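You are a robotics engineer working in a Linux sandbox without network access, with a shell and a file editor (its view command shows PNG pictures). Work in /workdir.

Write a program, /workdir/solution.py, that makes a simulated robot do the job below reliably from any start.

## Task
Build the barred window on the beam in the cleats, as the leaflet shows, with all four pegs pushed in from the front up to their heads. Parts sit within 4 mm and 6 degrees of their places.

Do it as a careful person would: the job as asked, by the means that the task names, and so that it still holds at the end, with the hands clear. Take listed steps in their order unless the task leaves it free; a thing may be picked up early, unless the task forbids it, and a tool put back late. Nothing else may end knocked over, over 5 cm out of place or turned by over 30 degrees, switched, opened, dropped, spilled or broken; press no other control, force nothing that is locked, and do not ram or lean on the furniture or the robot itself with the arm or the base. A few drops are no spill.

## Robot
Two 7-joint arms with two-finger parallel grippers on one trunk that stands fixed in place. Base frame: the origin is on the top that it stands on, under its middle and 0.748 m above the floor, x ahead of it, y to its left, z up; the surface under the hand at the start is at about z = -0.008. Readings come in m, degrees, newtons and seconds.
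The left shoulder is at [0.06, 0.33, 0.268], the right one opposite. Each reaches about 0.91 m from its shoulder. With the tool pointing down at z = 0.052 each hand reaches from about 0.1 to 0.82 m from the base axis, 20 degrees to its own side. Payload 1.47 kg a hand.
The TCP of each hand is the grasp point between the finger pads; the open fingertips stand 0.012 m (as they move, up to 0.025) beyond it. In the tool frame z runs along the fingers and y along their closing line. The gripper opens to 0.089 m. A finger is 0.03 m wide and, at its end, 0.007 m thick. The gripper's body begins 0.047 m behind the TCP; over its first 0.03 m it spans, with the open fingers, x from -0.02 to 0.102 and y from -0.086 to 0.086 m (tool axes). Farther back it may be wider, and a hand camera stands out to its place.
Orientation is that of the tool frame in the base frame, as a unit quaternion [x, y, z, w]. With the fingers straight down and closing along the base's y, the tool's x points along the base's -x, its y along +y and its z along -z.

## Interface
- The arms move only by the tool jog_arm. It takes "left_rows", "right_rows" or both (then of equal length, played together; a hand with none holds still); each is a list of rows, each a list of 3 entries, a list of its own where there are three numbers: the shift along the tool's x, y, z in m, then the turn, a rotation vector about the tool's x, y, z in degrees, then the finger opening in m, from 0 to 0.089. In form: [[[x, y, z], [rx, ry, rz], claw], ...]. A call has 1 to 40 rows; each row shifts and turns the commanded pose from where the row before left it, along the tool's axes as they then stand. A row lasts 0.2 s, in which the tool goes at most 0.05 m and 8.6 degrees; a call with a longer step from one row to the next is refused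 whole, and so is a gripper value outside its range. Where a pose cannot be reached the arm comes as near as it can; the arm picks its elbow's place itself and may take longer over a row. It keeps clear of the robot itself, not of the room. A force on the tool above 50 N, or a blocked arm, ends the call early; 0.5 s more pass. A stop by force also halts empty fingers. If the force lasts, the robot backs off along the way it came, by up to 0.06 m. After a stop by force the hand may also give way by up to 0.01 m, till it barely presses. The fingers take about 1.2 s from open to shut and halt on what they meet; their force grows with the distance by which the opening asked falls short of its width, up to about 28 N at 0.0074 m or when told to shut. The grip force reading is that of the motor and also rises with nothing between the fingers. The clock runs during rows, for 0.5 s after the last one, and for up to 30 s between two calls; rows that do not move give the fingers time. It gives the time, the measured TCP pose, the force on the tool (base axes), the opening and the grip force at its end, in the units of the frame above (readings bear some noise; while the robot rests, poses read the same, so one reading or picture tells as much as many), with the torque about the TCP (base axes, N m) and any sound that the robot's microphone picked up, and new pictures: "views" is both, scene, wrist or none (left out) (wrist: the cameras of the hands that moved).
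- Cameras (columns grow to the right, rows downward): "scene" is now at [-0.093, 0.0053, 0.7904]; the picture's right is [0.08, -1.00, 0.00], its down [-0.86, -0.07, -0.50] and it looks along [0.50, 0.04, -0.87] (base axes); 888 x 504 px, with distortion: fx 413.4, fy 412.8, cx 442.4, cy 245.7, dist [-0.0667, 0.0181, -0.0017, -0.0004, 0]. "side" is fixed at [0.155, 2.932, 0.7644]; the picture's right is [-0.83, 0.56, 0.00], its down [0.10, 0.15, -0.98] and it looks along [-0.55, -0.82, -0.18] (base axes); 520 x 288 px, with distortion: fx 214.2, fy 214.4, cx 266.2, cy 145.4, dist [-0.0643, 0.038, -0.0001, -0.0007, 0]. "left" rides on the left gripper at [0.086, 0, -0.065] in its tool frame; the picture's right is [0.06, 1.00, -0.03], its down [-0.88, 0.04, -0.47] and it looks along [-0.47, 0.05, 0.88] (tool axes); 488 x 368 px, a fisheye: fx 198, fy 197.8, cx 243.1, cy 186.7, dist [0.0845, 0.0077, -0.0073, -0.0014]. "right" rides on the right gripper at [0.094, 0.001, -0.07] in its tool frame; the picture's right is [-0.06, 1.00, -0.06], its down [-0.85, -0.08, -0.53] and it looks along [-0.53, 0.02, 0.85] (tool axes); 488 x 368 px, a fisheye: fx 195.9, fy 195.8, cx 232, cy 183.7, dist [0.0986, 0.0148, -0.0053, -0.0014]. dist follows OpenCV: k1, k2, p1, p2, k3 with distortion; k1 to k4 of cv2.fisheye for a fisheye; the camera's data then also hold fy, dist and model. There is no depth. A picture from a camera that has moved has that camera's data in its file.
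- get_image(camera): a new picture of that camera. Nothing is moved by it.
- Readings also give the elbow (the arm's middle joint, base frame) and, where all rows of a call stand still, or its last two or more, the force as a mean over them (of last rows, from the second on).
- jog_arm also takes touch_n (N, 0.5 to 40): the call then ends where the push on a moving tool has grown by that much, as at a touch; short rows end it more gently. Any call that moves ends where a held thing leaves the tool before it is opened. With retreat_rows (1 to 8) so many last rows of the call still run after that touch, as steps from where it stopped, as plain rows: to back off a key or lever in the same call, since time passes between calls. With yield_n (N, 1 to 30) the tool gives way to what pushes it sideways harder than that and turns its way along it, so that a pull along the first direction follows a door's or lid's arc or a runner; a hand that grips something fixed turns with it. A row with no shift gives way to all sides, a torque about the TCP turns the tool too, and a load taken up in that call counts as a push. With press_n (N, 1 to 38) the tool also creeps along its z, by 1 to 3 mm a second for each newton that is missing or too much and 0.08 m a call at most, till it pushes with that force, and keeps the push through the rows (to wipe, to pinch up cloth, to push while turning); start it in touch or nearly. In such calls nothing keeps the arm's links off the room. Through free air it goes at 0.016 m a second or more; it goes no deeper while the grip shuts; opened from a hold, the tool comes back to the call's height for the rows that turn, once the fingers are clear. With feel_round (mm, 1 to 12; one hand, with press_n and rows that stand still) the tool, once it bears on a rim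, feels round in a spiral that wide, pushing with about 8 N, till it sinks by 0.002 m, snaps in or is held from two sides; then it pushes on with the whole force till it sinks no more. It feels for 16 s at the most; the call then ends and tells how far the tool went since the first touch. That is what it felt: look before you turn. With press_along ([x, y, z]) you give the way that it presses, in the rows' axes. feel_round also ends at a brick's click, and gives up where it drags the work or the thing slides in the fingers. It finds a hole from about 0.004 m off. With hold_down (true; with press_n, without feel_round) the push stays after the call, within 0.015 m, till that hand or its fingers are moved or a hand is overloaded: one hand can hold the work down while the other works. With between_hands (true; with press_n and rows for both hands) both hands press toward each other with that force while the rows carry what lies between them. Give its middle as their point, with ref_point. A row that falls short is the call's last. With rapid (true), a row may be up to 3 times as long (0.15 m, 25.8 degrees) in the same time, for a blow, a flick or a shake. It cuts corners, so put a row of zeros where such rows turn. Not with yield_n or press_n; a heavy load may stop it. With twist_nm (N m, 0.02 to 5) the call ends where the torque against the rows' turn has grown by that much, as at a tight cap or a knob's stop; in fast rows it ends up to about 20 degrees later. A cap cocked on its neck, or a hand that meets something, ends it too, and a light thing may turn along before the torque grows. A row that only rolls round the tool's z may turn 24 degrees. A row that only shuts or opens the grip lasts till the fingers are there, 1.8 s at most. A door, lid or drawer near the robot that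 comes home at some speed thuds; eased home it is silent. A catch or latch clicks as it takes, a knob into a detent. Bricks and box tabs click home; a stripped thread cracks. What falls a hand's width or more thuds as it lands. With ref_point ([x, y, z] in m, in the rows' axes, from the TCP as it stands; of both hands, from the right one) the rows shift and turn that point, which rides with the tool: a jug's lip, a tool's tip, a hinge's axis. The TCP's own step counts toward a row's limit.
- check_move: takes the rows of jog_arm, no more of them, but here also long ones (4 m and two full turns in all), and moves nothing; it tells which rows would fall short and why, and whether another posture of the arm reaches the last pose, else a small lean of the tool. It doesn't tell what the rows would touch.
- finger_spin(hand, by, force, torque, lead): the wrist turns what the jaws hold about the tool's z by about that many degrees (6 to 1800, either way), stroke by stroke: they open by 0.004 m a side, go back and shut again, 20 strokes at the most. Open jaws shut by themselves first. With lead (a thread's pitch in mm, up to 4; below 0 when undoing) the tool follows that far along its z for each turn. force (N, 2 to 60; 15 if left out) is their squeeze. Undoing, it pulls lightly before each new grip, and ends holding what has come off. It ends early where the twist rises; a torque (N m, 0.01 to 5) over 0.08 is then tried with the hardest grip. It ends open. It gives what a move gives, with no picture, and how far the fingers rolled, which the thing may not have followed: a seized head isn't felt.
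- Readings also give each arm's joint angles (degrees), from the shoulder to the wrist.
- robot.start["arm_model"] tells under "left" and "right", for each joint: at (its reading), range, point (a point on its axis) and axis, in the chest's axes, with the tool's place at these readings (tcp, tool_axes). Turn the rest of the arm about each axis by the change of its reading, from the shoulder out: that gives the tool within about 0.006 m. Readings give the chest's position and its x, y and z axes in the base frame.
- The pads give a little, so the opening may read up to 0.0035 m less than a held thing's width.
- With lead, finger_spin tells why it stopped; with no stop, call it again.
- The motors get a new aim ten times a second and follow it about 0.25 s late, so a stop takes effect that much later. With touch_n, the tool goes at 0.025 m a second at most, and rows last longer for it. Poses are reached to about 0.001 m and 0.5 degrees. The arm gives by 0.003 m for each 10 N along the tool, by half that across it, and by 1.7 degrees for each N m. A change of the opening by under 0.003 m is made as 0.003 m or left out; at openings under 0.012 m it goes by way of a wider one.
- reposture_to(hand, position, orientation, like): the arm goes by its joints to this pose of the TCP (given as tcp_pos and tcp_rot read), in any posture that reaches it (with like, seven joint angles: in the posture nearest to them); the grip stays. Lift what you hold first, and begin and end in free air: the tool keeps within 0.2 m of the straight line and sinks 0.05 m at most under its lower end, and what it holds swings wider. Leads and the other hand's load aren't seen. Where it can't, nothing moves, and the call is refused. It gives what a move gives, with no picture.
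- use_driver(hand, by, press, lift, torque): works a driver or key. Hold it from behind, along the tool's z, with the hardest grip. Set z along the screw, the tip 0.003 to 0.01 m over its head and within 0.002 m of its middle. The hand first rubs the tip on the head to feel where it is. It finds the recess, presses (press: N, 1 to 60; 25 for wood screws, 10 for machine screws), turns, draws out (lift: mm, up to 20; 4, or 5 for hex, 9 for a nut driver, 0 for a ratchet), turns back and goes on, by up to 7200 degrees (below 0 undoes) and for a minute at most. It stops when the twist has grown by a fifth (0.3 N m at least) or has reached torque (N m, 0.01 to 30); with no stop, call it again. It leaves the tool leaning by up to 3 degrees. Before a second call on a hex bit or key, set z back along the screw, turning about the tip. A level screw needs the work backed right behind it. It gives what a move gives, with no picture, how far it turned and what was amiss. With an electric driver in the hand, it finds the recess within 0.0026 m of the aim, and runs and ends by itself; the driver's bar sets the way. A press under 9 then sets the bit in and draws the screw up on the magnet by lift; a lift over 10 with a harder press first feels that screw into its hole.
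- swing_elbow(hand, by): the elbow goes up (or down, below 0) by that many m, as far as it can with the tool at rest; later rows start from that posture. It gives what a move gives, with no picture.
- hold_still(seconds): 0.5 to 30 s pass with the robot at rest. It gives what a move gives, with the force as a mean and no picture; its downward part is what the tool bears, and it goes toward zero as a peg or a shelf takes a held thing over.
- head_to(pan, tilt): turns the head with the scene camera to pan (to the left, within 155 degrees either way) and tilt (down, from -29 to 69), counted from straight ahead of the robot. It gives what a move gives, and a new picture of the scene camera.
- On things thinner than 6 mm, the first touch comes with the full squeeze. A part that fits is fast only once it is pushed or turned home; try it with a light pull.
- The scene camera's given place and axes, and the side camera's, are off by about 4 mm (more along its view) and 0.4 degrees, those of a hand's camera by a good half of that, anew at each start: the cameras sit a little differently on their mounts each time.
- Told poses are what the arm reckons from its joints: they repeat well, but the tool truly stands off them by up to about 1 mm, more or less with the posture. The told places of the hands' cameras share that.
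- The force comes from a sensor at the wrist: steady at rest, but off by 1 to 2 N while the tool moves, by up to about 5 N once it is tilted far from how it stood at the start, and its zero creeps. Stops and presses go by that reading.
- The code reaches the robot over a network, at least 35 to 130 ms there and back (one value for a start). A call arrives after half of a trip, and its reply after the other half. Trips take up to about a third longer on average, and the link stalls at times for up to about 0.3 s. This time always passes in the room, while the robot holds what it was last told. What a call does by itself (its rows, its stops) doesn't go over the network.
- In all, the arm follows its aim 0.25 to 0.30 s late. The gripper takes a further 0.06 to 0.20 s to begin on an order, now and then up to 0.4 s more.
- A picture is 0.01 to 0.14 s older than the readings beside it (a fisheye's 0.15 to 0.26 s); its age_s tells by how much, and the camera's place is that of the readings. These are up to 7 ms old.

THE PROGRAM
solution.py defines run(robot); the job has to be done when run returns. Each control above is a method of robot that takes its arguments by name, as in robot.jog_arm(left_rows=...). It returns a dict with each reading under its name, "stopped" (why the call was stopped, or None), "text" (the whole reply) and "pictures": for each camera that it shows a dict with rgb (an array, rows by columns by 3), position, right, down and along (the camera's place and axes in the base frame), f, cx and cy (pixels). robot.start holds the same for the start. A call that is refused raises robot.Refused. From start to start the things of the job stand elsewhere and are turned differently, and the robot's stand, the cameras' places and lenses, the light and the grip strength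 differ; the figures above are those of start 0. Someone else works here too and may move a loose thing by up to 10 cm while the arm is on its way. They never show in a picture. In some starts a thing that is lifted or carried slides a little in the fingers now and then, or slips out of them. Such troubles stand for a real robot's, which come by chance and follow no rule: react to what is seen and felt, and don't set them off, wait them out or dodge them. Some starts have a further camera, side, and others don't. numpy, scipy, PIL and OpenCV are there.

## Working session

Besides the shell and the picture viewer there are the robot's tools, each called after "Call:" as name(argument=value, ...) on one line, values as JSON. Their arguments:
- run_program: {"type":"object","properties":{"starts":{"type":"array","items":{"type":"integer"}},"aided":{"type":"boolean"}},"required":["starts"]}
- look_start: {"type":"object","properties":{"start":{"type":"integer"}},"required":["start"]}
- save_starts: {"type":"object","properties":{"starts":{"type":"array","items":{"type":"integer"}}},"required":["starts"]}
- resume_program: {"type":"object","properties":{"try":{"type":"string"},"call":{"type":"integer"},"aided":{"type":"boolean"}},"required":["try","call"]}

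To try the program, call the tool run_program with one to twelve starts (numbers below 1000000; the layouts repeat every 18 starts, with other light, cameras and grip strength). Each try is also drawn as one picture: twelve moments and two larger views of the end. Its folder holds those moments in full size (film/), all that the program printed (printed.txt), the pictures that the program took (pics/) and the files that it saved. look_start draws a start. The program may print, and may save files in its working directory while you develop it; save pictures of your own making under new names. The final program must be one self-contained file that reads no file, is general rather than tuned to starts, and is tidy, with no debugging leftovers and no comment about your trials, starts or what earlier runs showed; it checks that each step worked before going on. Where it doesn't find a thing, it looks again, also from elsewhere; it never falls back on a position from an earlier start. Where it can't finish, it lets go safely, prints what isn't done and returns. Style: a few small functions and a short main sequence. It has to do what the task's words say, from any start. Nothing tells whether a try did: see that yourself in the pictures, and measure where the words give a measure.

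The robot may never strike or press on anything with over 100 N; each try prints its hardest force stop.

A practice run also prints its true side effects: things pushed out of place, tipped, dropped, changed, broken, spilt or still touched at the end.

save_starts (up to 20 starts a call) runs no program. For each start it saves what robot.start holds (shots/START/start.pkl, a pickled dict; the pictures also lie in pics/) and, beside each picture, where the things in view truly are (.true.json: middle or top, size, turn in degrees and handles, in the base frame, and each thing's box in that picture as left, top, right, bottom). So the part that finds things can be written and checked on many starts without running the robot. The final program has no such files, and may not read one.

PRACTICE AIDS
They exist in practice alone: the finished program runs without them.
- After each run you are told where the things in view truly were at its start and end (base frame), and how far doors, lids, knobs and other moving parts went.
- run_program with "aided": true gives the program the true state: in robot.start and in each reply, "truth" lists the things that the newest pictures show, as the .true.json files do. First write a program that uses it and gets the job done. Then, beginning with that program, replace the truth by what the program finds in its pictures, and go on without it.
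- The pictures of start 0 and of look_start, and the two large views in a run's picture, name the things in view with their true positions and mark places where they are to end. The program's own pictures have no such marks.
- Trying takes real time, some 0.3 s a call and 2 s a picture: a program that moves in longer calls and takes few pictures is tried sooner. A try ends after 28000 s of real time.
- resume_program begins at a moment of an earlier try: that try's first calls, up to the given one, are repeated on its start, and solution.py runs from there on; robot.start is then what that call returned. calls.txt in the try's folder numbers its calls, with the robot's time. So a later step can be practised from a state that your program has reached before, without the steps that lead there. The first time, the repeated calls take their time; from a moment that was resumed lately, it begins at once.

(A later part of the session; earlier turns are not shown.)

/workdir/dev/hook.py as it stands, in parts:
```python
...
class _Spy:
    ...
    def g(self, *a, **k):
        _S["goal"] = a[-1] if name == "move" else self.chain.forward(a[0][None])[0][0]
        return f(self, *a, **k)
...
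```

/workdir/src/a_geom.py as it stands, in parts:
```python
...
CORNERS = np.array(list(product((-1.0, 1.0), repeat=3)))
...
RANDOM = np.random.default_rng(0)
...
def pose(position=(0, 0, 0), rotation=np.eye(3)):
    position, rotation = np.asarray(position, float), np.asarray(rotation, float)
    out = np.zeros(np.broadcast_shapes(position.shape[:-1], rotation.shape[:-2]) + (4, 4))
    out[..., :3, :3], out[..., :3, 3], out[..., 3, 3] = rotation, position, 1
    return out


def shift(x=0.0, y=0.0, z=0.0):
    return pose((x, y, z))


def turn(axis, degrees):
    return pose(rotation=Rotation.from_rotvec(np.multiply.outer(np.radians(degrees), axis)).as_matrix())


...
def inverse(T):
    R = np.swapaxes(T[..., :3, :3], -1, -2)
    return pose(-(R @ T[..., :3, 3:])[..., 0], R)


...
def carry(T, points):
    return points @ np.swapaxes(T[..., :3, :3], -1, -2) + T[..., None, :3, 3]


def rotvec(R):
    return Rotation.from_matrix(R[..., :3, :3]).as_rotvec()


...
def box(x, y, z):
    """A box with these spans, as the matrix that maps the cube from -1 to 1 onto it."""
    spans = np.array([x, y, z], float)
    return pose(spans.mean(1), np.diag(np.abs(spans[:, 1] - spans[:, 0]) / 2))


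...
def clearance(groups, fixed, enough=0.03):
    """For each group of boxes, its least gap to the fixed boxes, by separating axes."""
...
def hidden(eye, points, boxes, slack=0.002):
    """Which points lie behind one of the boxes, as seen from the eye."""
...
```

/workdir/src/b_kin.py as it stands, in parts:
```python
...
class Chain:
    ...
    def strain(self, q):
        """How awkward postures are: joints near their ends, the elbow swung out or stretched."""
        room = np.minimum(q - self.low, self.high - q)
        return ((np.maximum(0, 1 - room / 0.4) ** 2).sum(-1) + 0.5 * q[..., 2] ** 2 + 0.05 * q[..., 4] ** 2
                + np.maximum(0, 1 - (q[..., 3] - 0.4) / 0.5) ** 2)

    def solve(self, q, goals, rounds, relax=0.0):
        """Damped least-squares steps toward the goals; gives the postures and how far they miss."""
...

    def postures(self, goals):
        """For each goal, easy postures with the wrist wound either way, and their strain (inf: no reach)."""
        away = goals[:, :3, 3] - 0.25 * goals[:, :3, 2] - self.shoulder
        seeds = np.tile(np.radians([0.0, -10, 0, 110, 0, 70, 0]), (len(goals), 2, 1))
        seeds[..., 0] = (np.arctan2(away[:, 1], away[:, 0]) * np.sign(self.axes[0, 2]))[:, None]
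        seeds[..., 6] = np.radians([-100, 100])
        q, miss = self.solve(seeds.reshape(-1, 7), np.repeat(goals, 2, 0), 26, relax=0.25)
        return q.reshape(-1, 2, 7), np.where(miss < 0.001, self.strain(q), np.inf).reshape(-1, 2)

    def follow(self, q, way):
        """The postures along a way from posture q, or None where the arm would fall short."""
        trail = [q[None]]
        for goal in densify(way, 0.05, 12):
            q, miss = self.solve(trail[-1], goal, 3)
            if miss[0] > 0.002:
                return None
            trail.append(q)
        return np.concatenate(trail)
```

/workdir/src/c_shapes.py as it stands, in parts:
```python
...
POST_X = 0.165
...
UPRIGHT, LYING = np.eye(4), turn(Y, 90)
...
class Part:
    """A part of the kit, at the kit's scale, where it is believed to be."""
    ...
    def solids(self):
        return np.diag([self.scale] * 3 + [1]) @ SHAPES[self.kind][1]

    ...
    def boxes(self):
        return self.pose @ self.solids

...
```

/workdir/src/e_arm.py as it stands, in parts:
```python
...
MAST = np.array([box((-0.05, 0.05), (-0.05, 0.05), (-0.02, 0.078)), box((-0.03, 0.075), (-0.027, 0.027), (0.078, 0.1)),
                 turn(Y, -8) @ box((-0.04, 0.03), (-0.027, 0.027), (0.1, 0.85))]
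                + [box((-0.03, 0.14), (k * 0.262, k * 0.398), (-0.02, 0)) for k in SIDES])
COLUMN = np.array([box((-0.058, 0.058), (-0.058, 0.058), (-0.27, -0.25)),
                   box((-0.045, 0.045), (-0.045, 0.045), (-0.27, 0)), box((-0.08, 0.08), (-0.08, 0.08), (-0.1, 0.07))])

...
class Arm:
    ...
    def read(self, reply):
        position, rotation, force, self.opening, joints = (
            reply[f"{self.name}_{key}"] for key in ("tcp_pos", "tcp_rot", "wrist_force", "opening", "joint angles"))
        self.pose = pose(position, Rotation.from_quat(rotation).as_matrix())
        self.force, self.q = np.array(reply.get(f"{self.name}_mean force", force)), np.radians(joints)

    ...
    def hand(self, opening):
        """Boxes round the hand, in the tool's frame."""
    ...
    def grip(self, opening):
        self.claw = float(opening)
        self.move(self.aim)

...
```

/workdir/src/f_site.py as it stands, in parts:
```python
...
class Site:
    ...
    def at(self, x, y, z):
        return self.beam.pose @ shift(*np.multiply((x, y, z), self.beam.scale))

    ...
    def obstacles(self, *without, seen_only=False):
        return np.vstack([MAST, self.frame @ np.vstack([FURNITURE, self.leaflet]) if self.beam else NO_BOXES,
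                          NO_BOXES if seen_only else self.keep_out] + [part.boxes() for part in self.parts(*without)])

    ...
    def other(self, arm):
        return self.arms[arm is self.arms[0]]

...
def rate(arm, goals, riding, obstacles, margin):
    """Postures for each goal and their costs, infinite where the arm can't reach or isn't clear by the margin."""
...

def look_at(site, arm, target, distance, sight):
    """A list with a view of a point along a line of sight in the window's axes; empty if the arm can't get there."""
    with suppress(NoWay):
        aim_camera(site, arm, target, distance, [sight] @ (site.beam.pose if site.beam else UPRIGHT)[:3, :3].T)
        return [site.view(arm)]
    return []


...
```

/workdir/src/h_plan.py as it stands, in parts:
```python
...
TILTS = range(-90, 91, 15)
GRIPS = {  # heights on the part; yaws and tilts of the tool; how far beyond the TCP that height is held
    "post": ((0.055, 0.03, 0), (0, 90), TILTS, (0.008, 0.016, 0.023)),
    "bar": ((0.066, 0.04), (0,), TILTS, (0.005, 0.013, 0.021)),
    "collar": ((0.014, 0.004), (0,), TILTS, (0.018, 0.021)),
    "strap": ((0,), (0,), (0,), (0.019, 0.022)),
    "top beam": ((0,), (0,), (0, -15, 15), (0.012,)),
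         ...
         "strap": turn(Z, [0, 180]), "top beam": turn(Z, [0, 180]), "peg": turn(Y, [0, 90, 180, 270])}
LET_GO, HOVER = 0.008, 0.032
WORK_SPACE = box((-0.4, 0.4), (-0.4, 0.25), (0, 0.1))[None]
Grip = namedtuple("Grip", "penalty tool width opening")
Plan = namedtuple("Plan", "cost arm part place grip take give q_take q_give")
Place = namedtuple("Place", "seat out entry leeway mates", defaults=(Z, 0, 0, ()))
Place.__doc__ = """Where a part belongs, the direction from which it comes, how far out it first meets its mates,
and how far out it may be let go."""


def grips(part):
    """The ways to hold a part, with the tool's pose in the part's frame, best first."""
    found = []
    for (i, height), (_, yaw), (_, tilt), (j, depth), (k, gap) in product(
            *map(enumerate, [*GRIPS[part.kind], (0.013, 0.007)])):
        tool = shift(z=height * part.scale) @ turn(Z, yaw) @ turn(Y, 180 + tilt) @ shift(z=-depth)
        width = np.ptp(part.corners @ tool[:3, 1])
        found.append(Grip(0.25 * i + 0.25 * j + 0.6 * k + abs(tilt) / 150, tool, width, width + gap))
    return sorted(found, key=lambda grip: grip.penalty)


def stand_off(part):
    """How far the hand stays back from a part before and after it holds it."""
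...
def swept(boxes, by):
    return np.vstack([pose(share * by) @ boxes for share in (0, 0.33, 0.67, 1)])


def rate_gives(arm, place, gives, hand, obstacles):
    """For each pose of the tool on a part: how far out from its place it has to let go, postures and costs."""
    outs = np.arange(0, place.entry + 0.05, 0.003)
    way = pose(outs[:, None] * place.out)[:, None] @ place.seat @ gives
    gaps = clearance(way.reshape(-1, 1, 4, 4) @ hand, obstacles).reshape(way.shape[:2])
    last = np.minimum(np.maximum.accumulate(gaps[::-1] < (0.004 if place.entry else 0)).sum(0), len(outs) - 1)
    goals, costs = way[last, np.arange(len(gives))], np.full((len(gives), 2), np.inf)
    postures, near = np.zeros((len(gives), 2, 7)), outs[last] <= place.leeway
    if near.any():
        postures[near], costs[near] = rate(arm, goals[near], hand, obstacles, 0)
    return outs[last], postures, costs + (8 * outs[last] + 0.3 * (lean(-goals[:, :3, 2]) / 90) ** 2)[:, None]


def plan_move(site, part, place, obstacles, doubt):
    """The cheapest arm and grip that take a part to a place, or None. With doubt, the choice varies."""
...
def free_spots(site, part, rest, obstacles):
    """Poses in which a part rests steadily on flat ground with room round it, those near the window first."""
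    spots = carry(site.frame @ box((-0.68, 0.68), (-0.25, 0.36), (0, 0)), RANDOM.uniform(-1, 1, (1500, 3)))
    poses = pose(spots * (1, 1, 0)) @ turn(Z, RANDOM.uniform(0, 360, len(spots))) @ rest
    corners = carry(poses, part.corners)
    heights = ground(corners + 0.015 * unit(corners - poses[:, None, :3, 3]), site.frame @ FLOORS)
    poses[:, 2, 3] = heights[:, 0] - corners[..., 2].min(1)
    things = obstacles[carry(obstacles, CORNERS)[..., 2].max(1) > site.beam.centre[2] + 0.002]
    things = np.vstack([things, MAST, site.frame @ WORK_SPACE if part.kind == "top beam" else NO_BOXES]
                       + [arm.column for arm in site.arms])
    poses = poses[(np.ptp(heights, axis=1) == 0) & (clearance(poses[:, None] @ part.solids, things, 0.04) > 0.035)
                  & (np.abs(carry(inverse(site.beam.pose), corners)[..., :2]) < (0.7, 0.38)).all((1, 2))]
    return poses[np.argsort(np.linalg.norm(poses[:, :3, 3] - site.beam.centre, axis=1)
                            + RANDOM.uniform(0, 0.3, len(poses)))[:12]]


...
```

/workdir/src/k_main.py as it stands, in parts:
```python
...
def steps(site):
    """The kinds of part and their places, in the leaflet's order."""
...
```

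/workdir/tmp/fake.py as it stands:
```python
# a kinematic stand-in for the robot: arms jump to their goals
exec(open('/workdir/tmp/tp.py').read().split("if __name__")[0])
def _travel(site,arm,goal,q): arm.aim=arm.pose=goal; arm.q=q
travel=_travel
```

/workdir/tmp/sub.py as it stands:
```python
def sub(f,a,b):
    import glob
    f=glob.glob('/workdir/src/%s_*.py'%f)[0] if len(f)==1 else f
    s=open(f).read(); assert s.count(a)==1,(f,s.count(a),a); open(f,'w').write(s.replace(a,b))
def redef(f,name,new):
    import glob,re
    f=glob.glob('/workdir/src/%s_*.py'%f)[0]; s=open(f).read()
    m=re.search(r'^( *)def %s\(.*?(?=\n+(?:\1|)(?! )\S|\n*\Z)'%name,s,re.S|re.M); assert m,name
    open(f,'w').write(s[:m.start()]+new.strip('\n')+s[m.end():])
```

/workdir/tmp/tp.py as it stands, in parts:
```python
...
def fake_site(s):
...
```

```bash
cd /workdir && cp -r src tmp/src_014 && python - <<'E'
exec(open('/workdir/tmp/sub.py').read())
import re
# ---- plan
s=open('src/h_plan.py').read()
a=s.index('GRIPS = {'); b=s.index('SPINS = ')
s=s[:a]+'''GRIPS = {  # heights on the part; turns of the hand round it; its tilts; how far beyond the TCP that height is held
    "post": [((0.055, 0.03, 0), turn(Z, [0, 90]), TILTS, (0.008, 0.016, 0.023))],
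    "bar": [((0.066, 0.04, 0), [UPRIGHT], TILTS, (0.005, 0.013, 0.021, 0.023))],
    "collar": [((0.014, 0.004), [UPRIGHT], TILTS, (0.018, 0.021, 0.023))],
    "strap": [((0,), [UPRIGHT], (0,), (0.016, 0.02, 0.0225, 0.024))],
    "top beam": [((0,), [UPRIGHT], (0, -15, 15), (0.012, 0.024)), ((0,), turn(X, [90]), (0,), (0.034,)),
                 ((0,), shift(y=-0.01) @ turn(X, [90]), (-40, 40), (0.034,))],
    "peg": [((0,), turn(Z, [90, -90]), (-20, 20, -28, 28), (0.024, 0.026, 0.028)),   # across the head
            ((0.006,), turn(Z, [0, 180]), (-45, 45), (0.0262,))]}                      # by a corner of the head
'''+s[b:]
open('src/h_plan.py','w').write(s)
sub('h','LET_GO, HOVER = 0.008, 0.032','LET_GO = 0.008')
sub('h','''"seat out entry leeway mates", defaults=(Z, 0, 0, ()))''','''"seat out entry leeway mates hover", defaults=(Z, 0, 0, (), 0.032))''')
sub('h','''how far out it first meets its mates,
and how far out it may be let go."""''','''how far out it first meets its mates,
how far out it may be let go, those mates, and how far short of them it stops to be looked at."""''')
redef('h','grips','''
def grips(part):
    """The ways to hold a part, with the tool's pose in the part's frame, best first."""
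    found = []
    for rank, family in enumerate(GRIPS[part.kind]):
        for (i, height), (_, turned), (_, tilt), (j, depth), (k, gap) in product(
                *map(enumerate, [*family, (0.013, 0.007)])):
            tool = shift(z=height * part.scale) @ turned @ turn(Y, 180 + tilt) @ shift(z=-depth)
            width = np.ptp(carry(part.solids[0], CORNERS) @ tool[:3, 1])
            found.append(Grip(rank + 0.25 * (i + j) + 0.6 * k + abs(tilt) / 150, tool, width, width + gap))
    return sorted(found, key=lambda grip: grip.penalty)
''')
sub('h','outs = np.arange(0, place.entry + 0.05, 0.003)','outs = np.arange(0, place.entry + 1.5 * place.hover, 0.003)')
sub('h','''    """Poses in which a part rests steadily on flat ground with room round it, those near the window first."""''','''    """Poses in which a part rests steadily on flat ground with room round it, those easiest to get to first."""''')
sub('h','''    return poses[np.argsort(np.linalg.norm(poses[:, :3, 3] - site.beam.centre, axis=1)
                            + RANDOM.uniform(0, 0.3, len(poses)))[:12]]''','''    blocked = hidden(part.centre + 0.06 * Z, poses[:, :3, 3] + 0.06 * Z, things @ np.diag([3, 3, 1, 1]))
    return poses[np.argsort(np.linalg.norm(poses[:, :3, 3] - site.beam.centre, axis=1)
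                            + RANDOM.uniform(0, 0.3, len(poses)))[:12]]''') if 0 else None
# ---- site
sub('f','''def look_at(site, arm, target, distance, sight):''','''def look_at(site, arm, target, distance, *sights):''')
sub('f','[sight] @ (site','sights @ (site')
E
cat src/i_work.py | head -5 >/dev/null; cat > tmp/t3.py <<'E'
exec(open('/workdir/tmp/fake.py').read())
def finished(s):
    site=fake_site(s); site.loose=[p for p in site.loose if p.kind=='peg']
    for kind,place in steps(site):
        if kind!='peg': site.built.append(Part(kind,place.seat,site.beam.scale))
    return site
if __name__=='__main__':
  for s in map(int,sys.argv[1:]):
    site=finished(s); out='%d: %d'%(s,len(site.loose)); t=time.time(); sc=site.beam.scale
    for z,x in product((0.024,0.206),(-POST_X,POST_X)):
        place=Place(site.at(x,-0.033,z),-site.beam.pose[:3,1],0.048*sc,0.03,(),0.012); out+=' |'
        for p in site.loose:
            b=plan_move(site,p,place,site.obstacles(p),0)
            if b: rel=rate_gives(b.arm,place,b.give[None],b.arm.hand(b.grip.width+LET_GO),site.obstacles(p))[0][0]
            out+=' --' if not b else ' %s%s%.1f/%.0f'%(b.arm.name[0],'C' if abs(b.grip.tool[1,1])>.5 else '',b.cost,rel*1000)
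    print(out,'%.0fs'%(time.time()-t),flush=True)
E
export OMP_NUM_THREADS=1; python tmp/t3.py 0 1 2 3 4 5 6 7 8 > tmp/o1 & python tmp/t3.py 9 10 11 12 13 14 15 16 17 > tmp/o2; wait; cat tmp/o1 tmp/o2
```

```text
0: 1 | -- | -- | -- | -- 1s
1: 1 | -- | -- | -- | -- 1s
2: 1 | l2.1/21 | l2.4/21 | l2.0/12 | l2.4/21 2s
3: 1 | -- | -- | -- | -- 1s
4: 1 | -- | -- | -- | -- 1s
5: 1 | r2.1/21 | r3.0/12 | r2.1/12 | r2.3/12 2s
6: 1 | -- | -- | -- | -- 1s
7: 1 | -- | -- | r2.0/12 | -- 4s
8: 1 | -- | -- | -- | -- 1s
9: 1 | -- | -- | -- | -- 1s
10: 1 | l2.3/21 | l2.2/21 | l2.0/12 | l3.0/21 2s
11: 1 | -- | -- | -- | -- 2s
12: 1 | r2.0/21 | r2.3/21 | r2.0/12 | r2.0/12 2s
13: 1 | l3.7/21 | r2.2/21 | r1.9/12 | r2.0/12 3s
14: 1 | -- | -- | -- | -- 1s
15: 1 | -- | -- | -- | -- 2s
16: 1 | -- | r3.4/12 | l3.0/12 | r3.1/12 5s
17: 2 | -- -- | -- -- | -- -- | -- -- 2s
```

```bash
cd /workdir && python - <<'E'
s=open('/workdir/tmp/t3.py').read()
s=s.replace("site.loose=[p for p in site.loose if p.kind=='peg']","R=np.random.default_rng(s); site.loose=[Part('peg',site.at(x+R.uniform(-.01,.01),-0.095+R.uniform(-.008,.008),0.008)@turn(Z,R.normal(0,12)),site.beam.scale) for x in (-0.09,-0.03,0.03,0.09)]")
open('/workdir/tmp/t3.py','w').write(s)
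E
cat > tmp/t4.py <<'E'
__name__='x'
exec(open('/workdir/tmp/t3.py').read())
from scipy.spatial.transform import Rotation as Ro
for s in (0,3,17): 
    site=fake_site(s); print([((inverse(site.beam.pose)@p.pose)[:3,3].round(3),np.degrees(rotvec(inverse(site.beam.pose)@p.pose)).round()) for p in site.loose if p.kind=='peg'])
def why(site,arm,g,hand,obs):
    fixed=np.vstack([obs,site.other(arm).column]); out=[]
    c=clearance(g[:,None]@hand,np.vstack([MAST,arm.column,site.other(arm).column]))>0.0005; w=clearance(g[:,None]@hand,obs[len(MAST):])>0.0005
    q,st=arm.chain.postures(g); _,co=rate(arm,g,hand,fixed,0.0005)
    return ''.join('w' if not w[i] else 'c' if not c[i] else 'k' if np.isinf(st[i]).all() else 'l' if np.isinf(co[i]).all() else '#' for i in range(len(g)))
tools=[shift(y=-0.007)@turn(Z,yaw)@turn(Y,180-t*np.sign(yaw))@shift(z=-0.026) for yaw in (90,-90) for t in (0,10,20)]
tools+=[shift(z=0.006)@turn(Z,yaw)@turn(Y,180+t*(1 if yaw==0 else -1))@shift(z=-0.0262) for t in (-45,45) for yaw in (0,180)]
tools=np.array(tools)
for s in range(18):
    site=finished(s); out='%2d'%s
    for arm in site.arms:
        out+=' '+arm.name[0].upper()
        for p in site.loose: out+=' '+why(site,arm,p.pose@tools,swept(arm.hand(0.023),-0.03*Z),site.obstacles(p))
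        out+=' >'
        for x in (-POST_X,POST_X):
            a,b=[why(site,arm,site.at(x,-0.033-o,0.024)@tools,arm.hand(0.023),site.obstacles(*site.loose)) for o in (0.027,0.06)]
            out+=' '+''.join(i if i!='#' else j for i,j in zip(a,b))
    print(out)
E
OMP_NUM_THREADS=1 python tmp/t4.py
```

```text
[(array([-0.118, -0.085,  0.007]), array([  0.,   0., -58.]))]
[(array([-0.111, -0.086,  0.006]), array([ -0.,  -0., -93.]))]
[(array([-0.028, -0.089,  0.008]), array([ 0.,  0., 23.])), (array([-0.094, -0.088,  0.008]), array([  0.,   0., -32.]))]
 0 L ###ww#ccww l##ww#wwww l#cww#wwww l##ww#wwww > wwkwwwwwww ww#wwwwwww R ###ww#wcww l##ww#wwww lccwwwwwww l##wwwwwww > wwlwwwwwww ww#wwwwwww
 1 L cccwwcwwww kkkwwkccww l##ww#wcww l##ww#wwww > wwcwwwwwww wwcwwwwwww R cccwwcwwww l#lwwlccww ###ww#wcww l##ww#wwww > wwcwwwwwww wwcwwwwwww
 2 L l##ww#wwlw l#cwwcwwww l#cwwcw#kw l#cwwcwwww > ww#wwwwwww wwlwwwwwww R ###ww#ww#w ##cwwcwwww ##cwwcw#lw ##cwwcwwww > ww#wwwwwww wwkwwwwwww
 3 L ###ww#ccww ###ww#cc#l ##cww#ww## ###ww#ww## > wwkwwwwwww ww#wwwwwww R ###ww#ccww ###ww#cc## l#cww#ww## l##ww#ww## > wwlwwwwwww ww#wwwwwww
 4 L lkkwwkccww ##kwwkwwww ###ww#ww## l#cww#wwww > wwcwwwwwww wwcwwwwwww R l##ww#ccww l##ww#wwww ###ww#ww## l#cww#wwww > wwcwwwwwww wwcwwwwwww
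 5 L l##ww#wwww l##ww###kw llcwwcllww l#cwwcwwkk > ww#wwwwwww wwlwwwwwww R l##ww#wwww ##kwwk###w #kcwwc##ww #kcwwcww## > ww#wwwwwww wwkwwwwwww
 6 L ##kww#ww## ##cwwcwwww ##cwwcw#ww ###ww#w#ww > ww#wwwwwww wwcwwwwwww R l#lwwlwwll llcwwcwwww llcwwcwlww ll#ww#wlww > wwlwwwwwww wwlwwwwwww
 7 L l#cww#wwww ###ww#wwcc l##ww#wwww lccwwcw#ww > wwcwwwwwww wwcwwwwwww R l#cww#wwww ###ww#wwcw l#kwwkwwww kccwwcwlww > wwcwwwwwww wwcwwwwwww
 8 L kccwwcwwww #ccwwcwwww l#kwwkkkww ###ww##### > wwcwwwwwww ww#wwwwwww R lccwwcwwww cccwwcwwww ###ww#wkww ###ww#wl#w > wwcwwwwwww ww#wwwwwww
 9 L l##w##wwkk llcwwcwwww llcwwcwwww llcwwcllww > ww#wwwwwww wwkwwwwwww R k#kwwkwwkk #kcwwcwwww lkcwwcwwww #kcwwcwkww > ww#wwwwwww wwcwwwwwww
10 L ###ww#ww## l#cww#wwww l##ww#wwww l##ww#wwcc > ww#wwwwwww ww#wwwwwww R ###ww#ww#l ##cww#wwww l##ww#wwww l##ww#wwcc > ww#wwwwwww wwkwwwwwww
11 L l#cwwcl#ww llcwwcllkw llcwwc##ww kkcwwcwlkk > ww#wwwwwww wwkwwwwwww R #kcwwc##ww #kcwwcll#w #kcwwc##ww #kcwwcw### > ww#wwwwwww ww#wwwwwww
12 L l##ww#wwww ###ww#ww## ##cww#wlll ###ww#w#ll > wwkwwwwwww ww#wwwwwww R l##ww#wwww l##ww#ww#w ###ww#w### ###w##w### > ww#wwwwwww ww#wwwwwww
13 L l##ww#wwww l##w####lw ###w##ww## l##ww#wwcc > wwkwwwwwww ww#wwwwwww R l##ww#wwww ###ww##llw ###w##ww## ###ww#wwcc > wwlwwwwwww ww#wwwwwww
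14 L #kkwwkww## l##ww#wwww lccww#wwww l#cww#wwww > wwcwwwwwww ww#wwwwwww R ###ww#ww## l##ww#wwww l#cww#wwww l#cww#wwww > wwcwwwwwww ww#wwwwwww
15 L ###ww#wwww ###ww#wwww l##ww#ww## l##ww###ww > wwcwwwwwww ww#wwwwwww R l##ww#wwww ###ww#wwww ###ww#ww#w l##ww###ww > wwcwwwwwww ww#wwwwwww
16 L cccwwcllww lccwwcwwww kkcwwcwwww kkcwwcwwkk > wwcwwwwwww wwkwwwwwww R cccwwc##ww cccwwcwwww lkcwwcwwww #kcwwcww## > wwcwwwwwww ww#wwwwwww
17 L cccwccww#w cccwcc#l## #ccwwcwwww l#kwwkwwww > wwcwwwwwww ww#wwwwwww R cccwwcww#w cccwwckk## lccwwcwwww ###ww#wwww > wwcwwwwwww ww#wwwwwww
```

```bash
cd /workdir && cat > tmp/t5.py <<'E'
__name__='x'
exec(open('/workdir/tmp/t3.py').read())
tools=[shift(y=-0.007)@turn(Z,90)@turn(Y,180-t)@shift(z=-0.025) for t in (14,20)]
tools+=[shift(z=0.005)@turn(Z,yaw)@turn(Y,180+t*(1 if yaw==0 else -1))@shift(z=-0.027) for t in (-52,52) for yaw in (0,180)]
tools=np.array(tools)
for s in range(18):
    site=finished(s); out='%2d'%s
    for x in (-POST_X,POST_X):
        out+=' |'
        for arm in site.arms:
            hand=arm.hand(0.023); obs=site.obstacles(*site.loose); out+=' '+arm.name[0].upper()
            for k,t in enumerate(tools):
                os_=np.arange(0,0.06,0.002); c=clearance((site.at(x,-0.033,0.024)@pose(-os_[:,None]*Y)@t)[:,None]@hand,obs[len(MAST):]); rel=os_[np.argmax(c>0.003)] if (c>0.003).any() else 1
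                if rel>0.032: continue
                g=(site.at(x,-0.033-0.056,0.024)@t)[None]
                h=clearance(g[:,None]@hand,np.vstack([MAST,arm.column,site.other(arm).column]),0.099)[0]
                if h<-0.03: out+=' -'; continue
                q,st=arm.chain.postures(g); q=q[0,st[0].argmin()]; st=st.min(); tag=''
                if np.isinf(st):
                    seeds=RANDOM.uniform(arm.chain.low,arm.chain.high,(150,7)); qq,m=arm.chain.solve(seeds,g[0],40,0.25)
                    cost=np.where((m<0.001)&(clearance(arm.chain.boxes(qq),obs)>0.005),arm.chain.strain(qq),np.inf); q=qq[cost.argmin()]; st=cost.min(); tag='*'
                    if np.isfinite(st) and s in (0,8): print(k,np.degrees(q).round())
                l=clearance(arm.chain.boxes(q[None]),np.vstack([obs,site.other(arm).column]),0.099)[0]
                out+=' k' if np.isinf(st) else ' l' if l<0 else ' %d:%.1f%s(%.0f,%.0f)'%(k,st,tag,h*100,l*100)
                if s==0: print(k,rel,end='; ')
    print(out)
E
OMP_NUM_THREADS=1 python tmp/t5.py
```

```text
0 [ 79.  -8.   0. 165. 146. -26. 118.]
0 0.024; 1 [ 92.  -5.   2. 169. 135. -28. 144.]
1 0.012; 0 0.024; 1 0.012; 0 0.024; 1 0.012; 0 0.024; 1 0.012;  0 | L 0:0.4*(1,4) 1:0.5*(1,3) R 0:0.0(1,1) 1:0.0(1,0) | L 0:0.0(7,4) 1:0.0(7,5) R 0:0.5(6,5) 1:0.5(6,6)
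 1 | L - - R - - | L 0:0.0(-1,4) 1:0.0(-3,4) R 0:0.0(-1,5) 1:0.0(-3,4)
 2 | L 0:0.0(3,4) 1:0.0(3,5) R 0:0.0(3,5) 1:0.1(3,6) | L 0:0.0(5,0) l R l 1:0.5*(2,7)
 3 | L 0:0.4*(1,5) 1:0.4*(1,2) R 0:0.0(1,1) 1:0.0(1,1) | L 0:0.0(7,4) 1:0.0(6,6) R 0:0.3(7,5) 1:0.4(6,6)
 4 | L 0:0.6*(-1,4) - R l - | L 0:0.0(-0,5) 1:0.0(-2,5) R 0:0.0(-1,5) 1:0.0(-2,5)
 5 | L 0:0.0(3,3) 1:0.0(3,5) R 0:0.0(2,5) 1:0.1(2,6) | L l l R 0:0.4*(4,4) 1:0.5*(1,7)
 6 | L 0:0.8(7,4) 1:0.8(4,7) R 0:0.0(7,3) 1:0.0(4,1) | L 0:0.2(1,5) 1:0.2(-0,4) R 0:0.0(1,1) 1:0.0(-0,1)
 7 | L 0:0.0(1,5) 1:0.0(0,6) R 0:0.0(1,4) 1:0.0(0,5) | L - - R - -
0 [ -52.  -21.   10.  171. -144.  -23.  -75.]
 8 | L 0:0.7*(-1,5) - R l - | L 0:0.0(2,5) 1:0.1(2,6) R 0:0.0(2,5) 1:0.0(1,6)
 9 | L 0:0.0(7,3) 1:0.0(6,5) R 0:0.6(7,5) 1:0.7(6,7) | L k k R 0:1.1(3,3) 1:0.3*(0,7)
10 | L 0:0.6(5,5) 1:0.7(5,7) R 0:0.0(5,4) 1:0.0(5,6) | L 0:0.0(1,1) 1:0.0(1,1) R 0:0.4*(1,5) 1:0.4*(1,2)
11 | L 0:0.0(6,4) 1:0.0(5,5) R 0:0.7(6,5) 1:0.8(5,7) | L k k R 0:0.8(3,5) 1:1.1(1,5)
12 | L 0:0.3*(3,5) 1:1.1*(3,6) R 0:0.0(3,3) 1:0.0(3,3) | L 0:0.0(4,4) 1:0.0(3,6) R 0:0.6(4,4) 1:0.7(3,7)
13 | L 0:0.4*(1,5) 1:0.7*(-2,6) R 0:0.0(1,0) 1:0.0(-2,0) | L 0:0.0(3,5) 1:0.0(2,6) R 0:0.2(3,5) 1:0.2(3,6)
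14 | L - - R - - | L 0:0.0(3,4) 1:0.0(3,5) R 0:0.2(4,5) 1:0.2(3,6)
15 | L 0:1.5(3,5) 1:0.5*(0,6) R 0:0.0(3,2) 1:0.0(0,0) | L 0:0.0(3,5) 1:0.0(3,6) R 0:0.2(3,5) 1:0.2(2,6)
16 | L 0:0.0(-1,1) 1:0.0(-2,0) R 0:0.4*(-1,5) 1:0.7*(-2,4) | L k k R 0:0.5(6,5) 1:0.5(6,6)
17 | L 0:0.5*(-1,5) - R k - | L 0:0.4(5,5) 1:0.4(4,6) R 0:0.0(4,5) 1:0.0(3,6)
```

```bash
cd /workdir && python - <<'E'
exec(open('/workdir/tmp/sub.py').read())
redef('b','postures','''
    def postures(self, goals):
        """For each goal, easy postures with the wrist wound either way, and their strain (inf: no reach).

        Close to the shoulder, the wrist may have to be turned over.
        """
        goals = np.repeat(goals, 2, 0)
        away = goals[:, :3, 3] - 0.25 * goals[:, :3, 2] - self.shoulder
        q, strain, todo = np.zeros((len(goals), 7)), np.full(len(goals), np.inf), np.ones(len(goals), bool)
        for bend in ((-10, 0, 110, 0, 70), (-10, 0, 160, 140, -25), (-10, 0, 160, -140, -25)):
            seeds = np.radians([(0, *bend, wound) for wound in (-100, 100)] * (len(goals) // 2))
            seeds[:, 0] = np.arctan2(away[:, 1], away[:, 0]) * np.sign(self.axes[0, 2])
            q[todo], miss = self.solve(seeds[todo], goals[todo], 26, relax=0.25)
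            strain[todo] = np.where(miss < 0.001, self.strain(q[todo]), np.inf)
            todo = np.isinf(strain) & (np.linalg.norm(away, axis=1) < 0.24)
            if not todo.any():
                break
        return q.reshape(-1, 2, 7), strain.reshape(-1, 2)
''')
sub('b','0.05 * q[..., 4] ** 2','0.1 * q[..., 4] ** 2')
sub('h','''    "peg": [((0,), turn(Z, [90, -90]), (-20, 20, -28, 28), (0.024, 0.026, 0.028)),   # across the head
            ((0.006,), turn(Z, [0, 180]), (-45, 45), (0.0262,))]}                      # by a corner of the head''',
'''    "peg": [((0,), shift(y=-0.005) @ turn(Z, [90, -90]), (-20, -14, 14, 20), (0.0235, 0.026)),  # across the head
            ((0.005,), turn(Z, [0, 180]), (-50, 50), (0.0272,))]}                               # by a corner of it''')
sub('h','(0.004 if place.entry else 0)','(0.002 if place.entry else 0)')
sub('e','''COLUMN = np.array([box((-0.058, 0.058), (-0.058, 0.058), (-0.27, -0.25)),
                   box((-0.045, 0.045), (-0.045, 0.045), (-0.27, 0)), box((-0.08, 0.08), (-0.08, 0.08), (-0.1, 0.07))])''',
'''COLUMN = np.array([turn(Z, yaw) @ box((-r, r), (-0.55 * r, 0.55 * r), z) for yaw in (0, 60, 120)
                   for r, z in ((0.062, (-0.27, -0.25)), (0.046, (-0.27, 0)), (0.068, (-0.1, 0.07)))])''')
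E
export OMP_NUM_THREADS=1; python tmp/t3.py 0 1 2 3 4 5 6 7 8 > tmp/o1 & python tmp/t3.py 9 10 11 12 13 14 15 16 17 > tmp/o2; wait; cat tmp/o1 tmp/o2 | sed -E 's/\.[0-9]\/[0-9]+//g'
```

```text
0: 4 | r2 r2 l3 r2 | r2 l2 l2 l2 | r1 r1 r2 r2 | r1 r1 l1 l1 9s
1: 4 | -- -- -- -- | -- -- -- -- | -- l3 l3 l2 | -- r1 r1 r1 11s
2: 4 | l2 l2 l2 l2 | l2 l2 l2 l2 | l1 l1 l1 l1 | l2 l2 l2 l2 8s
3: 4 | r2 r2 r2 r2 | r2 l2 l2 l2 | r1 r1 r1 r1 | r1 r1 l1 l1 9s
4: 4 | l3 l3 l3 -- | -- -- rC4 -- | r2 r2 r2 r2 | r2 r1 r1 l2 11s
5: 4 | l2 l2 l2 l2 | l2 l2 l2 l2 | l1 l1 l1 l1 | l2 l2 l2 l2 8s
6: 4 | r2 r2 r2 r2 | -- -- -- -- | r2 r2 r2 r2 | r2 r2 r2 r2 13s
7: 4 | l2 l2 l2 lC5 | -- -- -- -- | l1 l1 l1 -- | r2 r2 l2 -- 8s
8: 4 | -- -- l3 l4 | -- -- r2 r2 | -- -- l2 l2 | -- -- r1 r1 8s
9: 4 | l2 l2 -- r3 | r3 r3 -- r4 | l1 l1 -- r3 | l2 l2 -- r3 11s
10: 4 | r2 r2 r2 l2 | l2 l2 l2 l2 | r1 r1 l1 l1 | r2 l1 l1 l1 9s
11: 4 | l2 l2 lC3 r3 | r3 r3 -- r3 | l1 l2 -- r3 | l2 l2 -- r3 8s
12: 4 | r2 r2 r2 r2 | l2 l2 l2 l2 | r1 r1 r1 l2 | r1 r1 l1 l1 10s
13: 4 | r2 r2 r2 r2 | r2 r2 l2 l2 | r1 r1 r1 r2 | r1 r1 r1 l1 9s
14: 4 | -- -- -- -- | r2 r2 -- -- | r3 l2 l2 l2 | r1 r1 l2 l2 9s
15: 4 | r2 r2 r2 r2 | r2 r2 l2 l2 | r1 r1 r1 l2 | r1 r1 r1 l1 8s
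16: 4 | rC4 -- -- r3 | -- -- -- r3 | -- -- -- r3 | -- -- -- r3 7s
17: 4 | -- -- -- l3 | rC3 rC5 -- r2 | lC4 -- -- l2 | -- -- -- r1 6s
```

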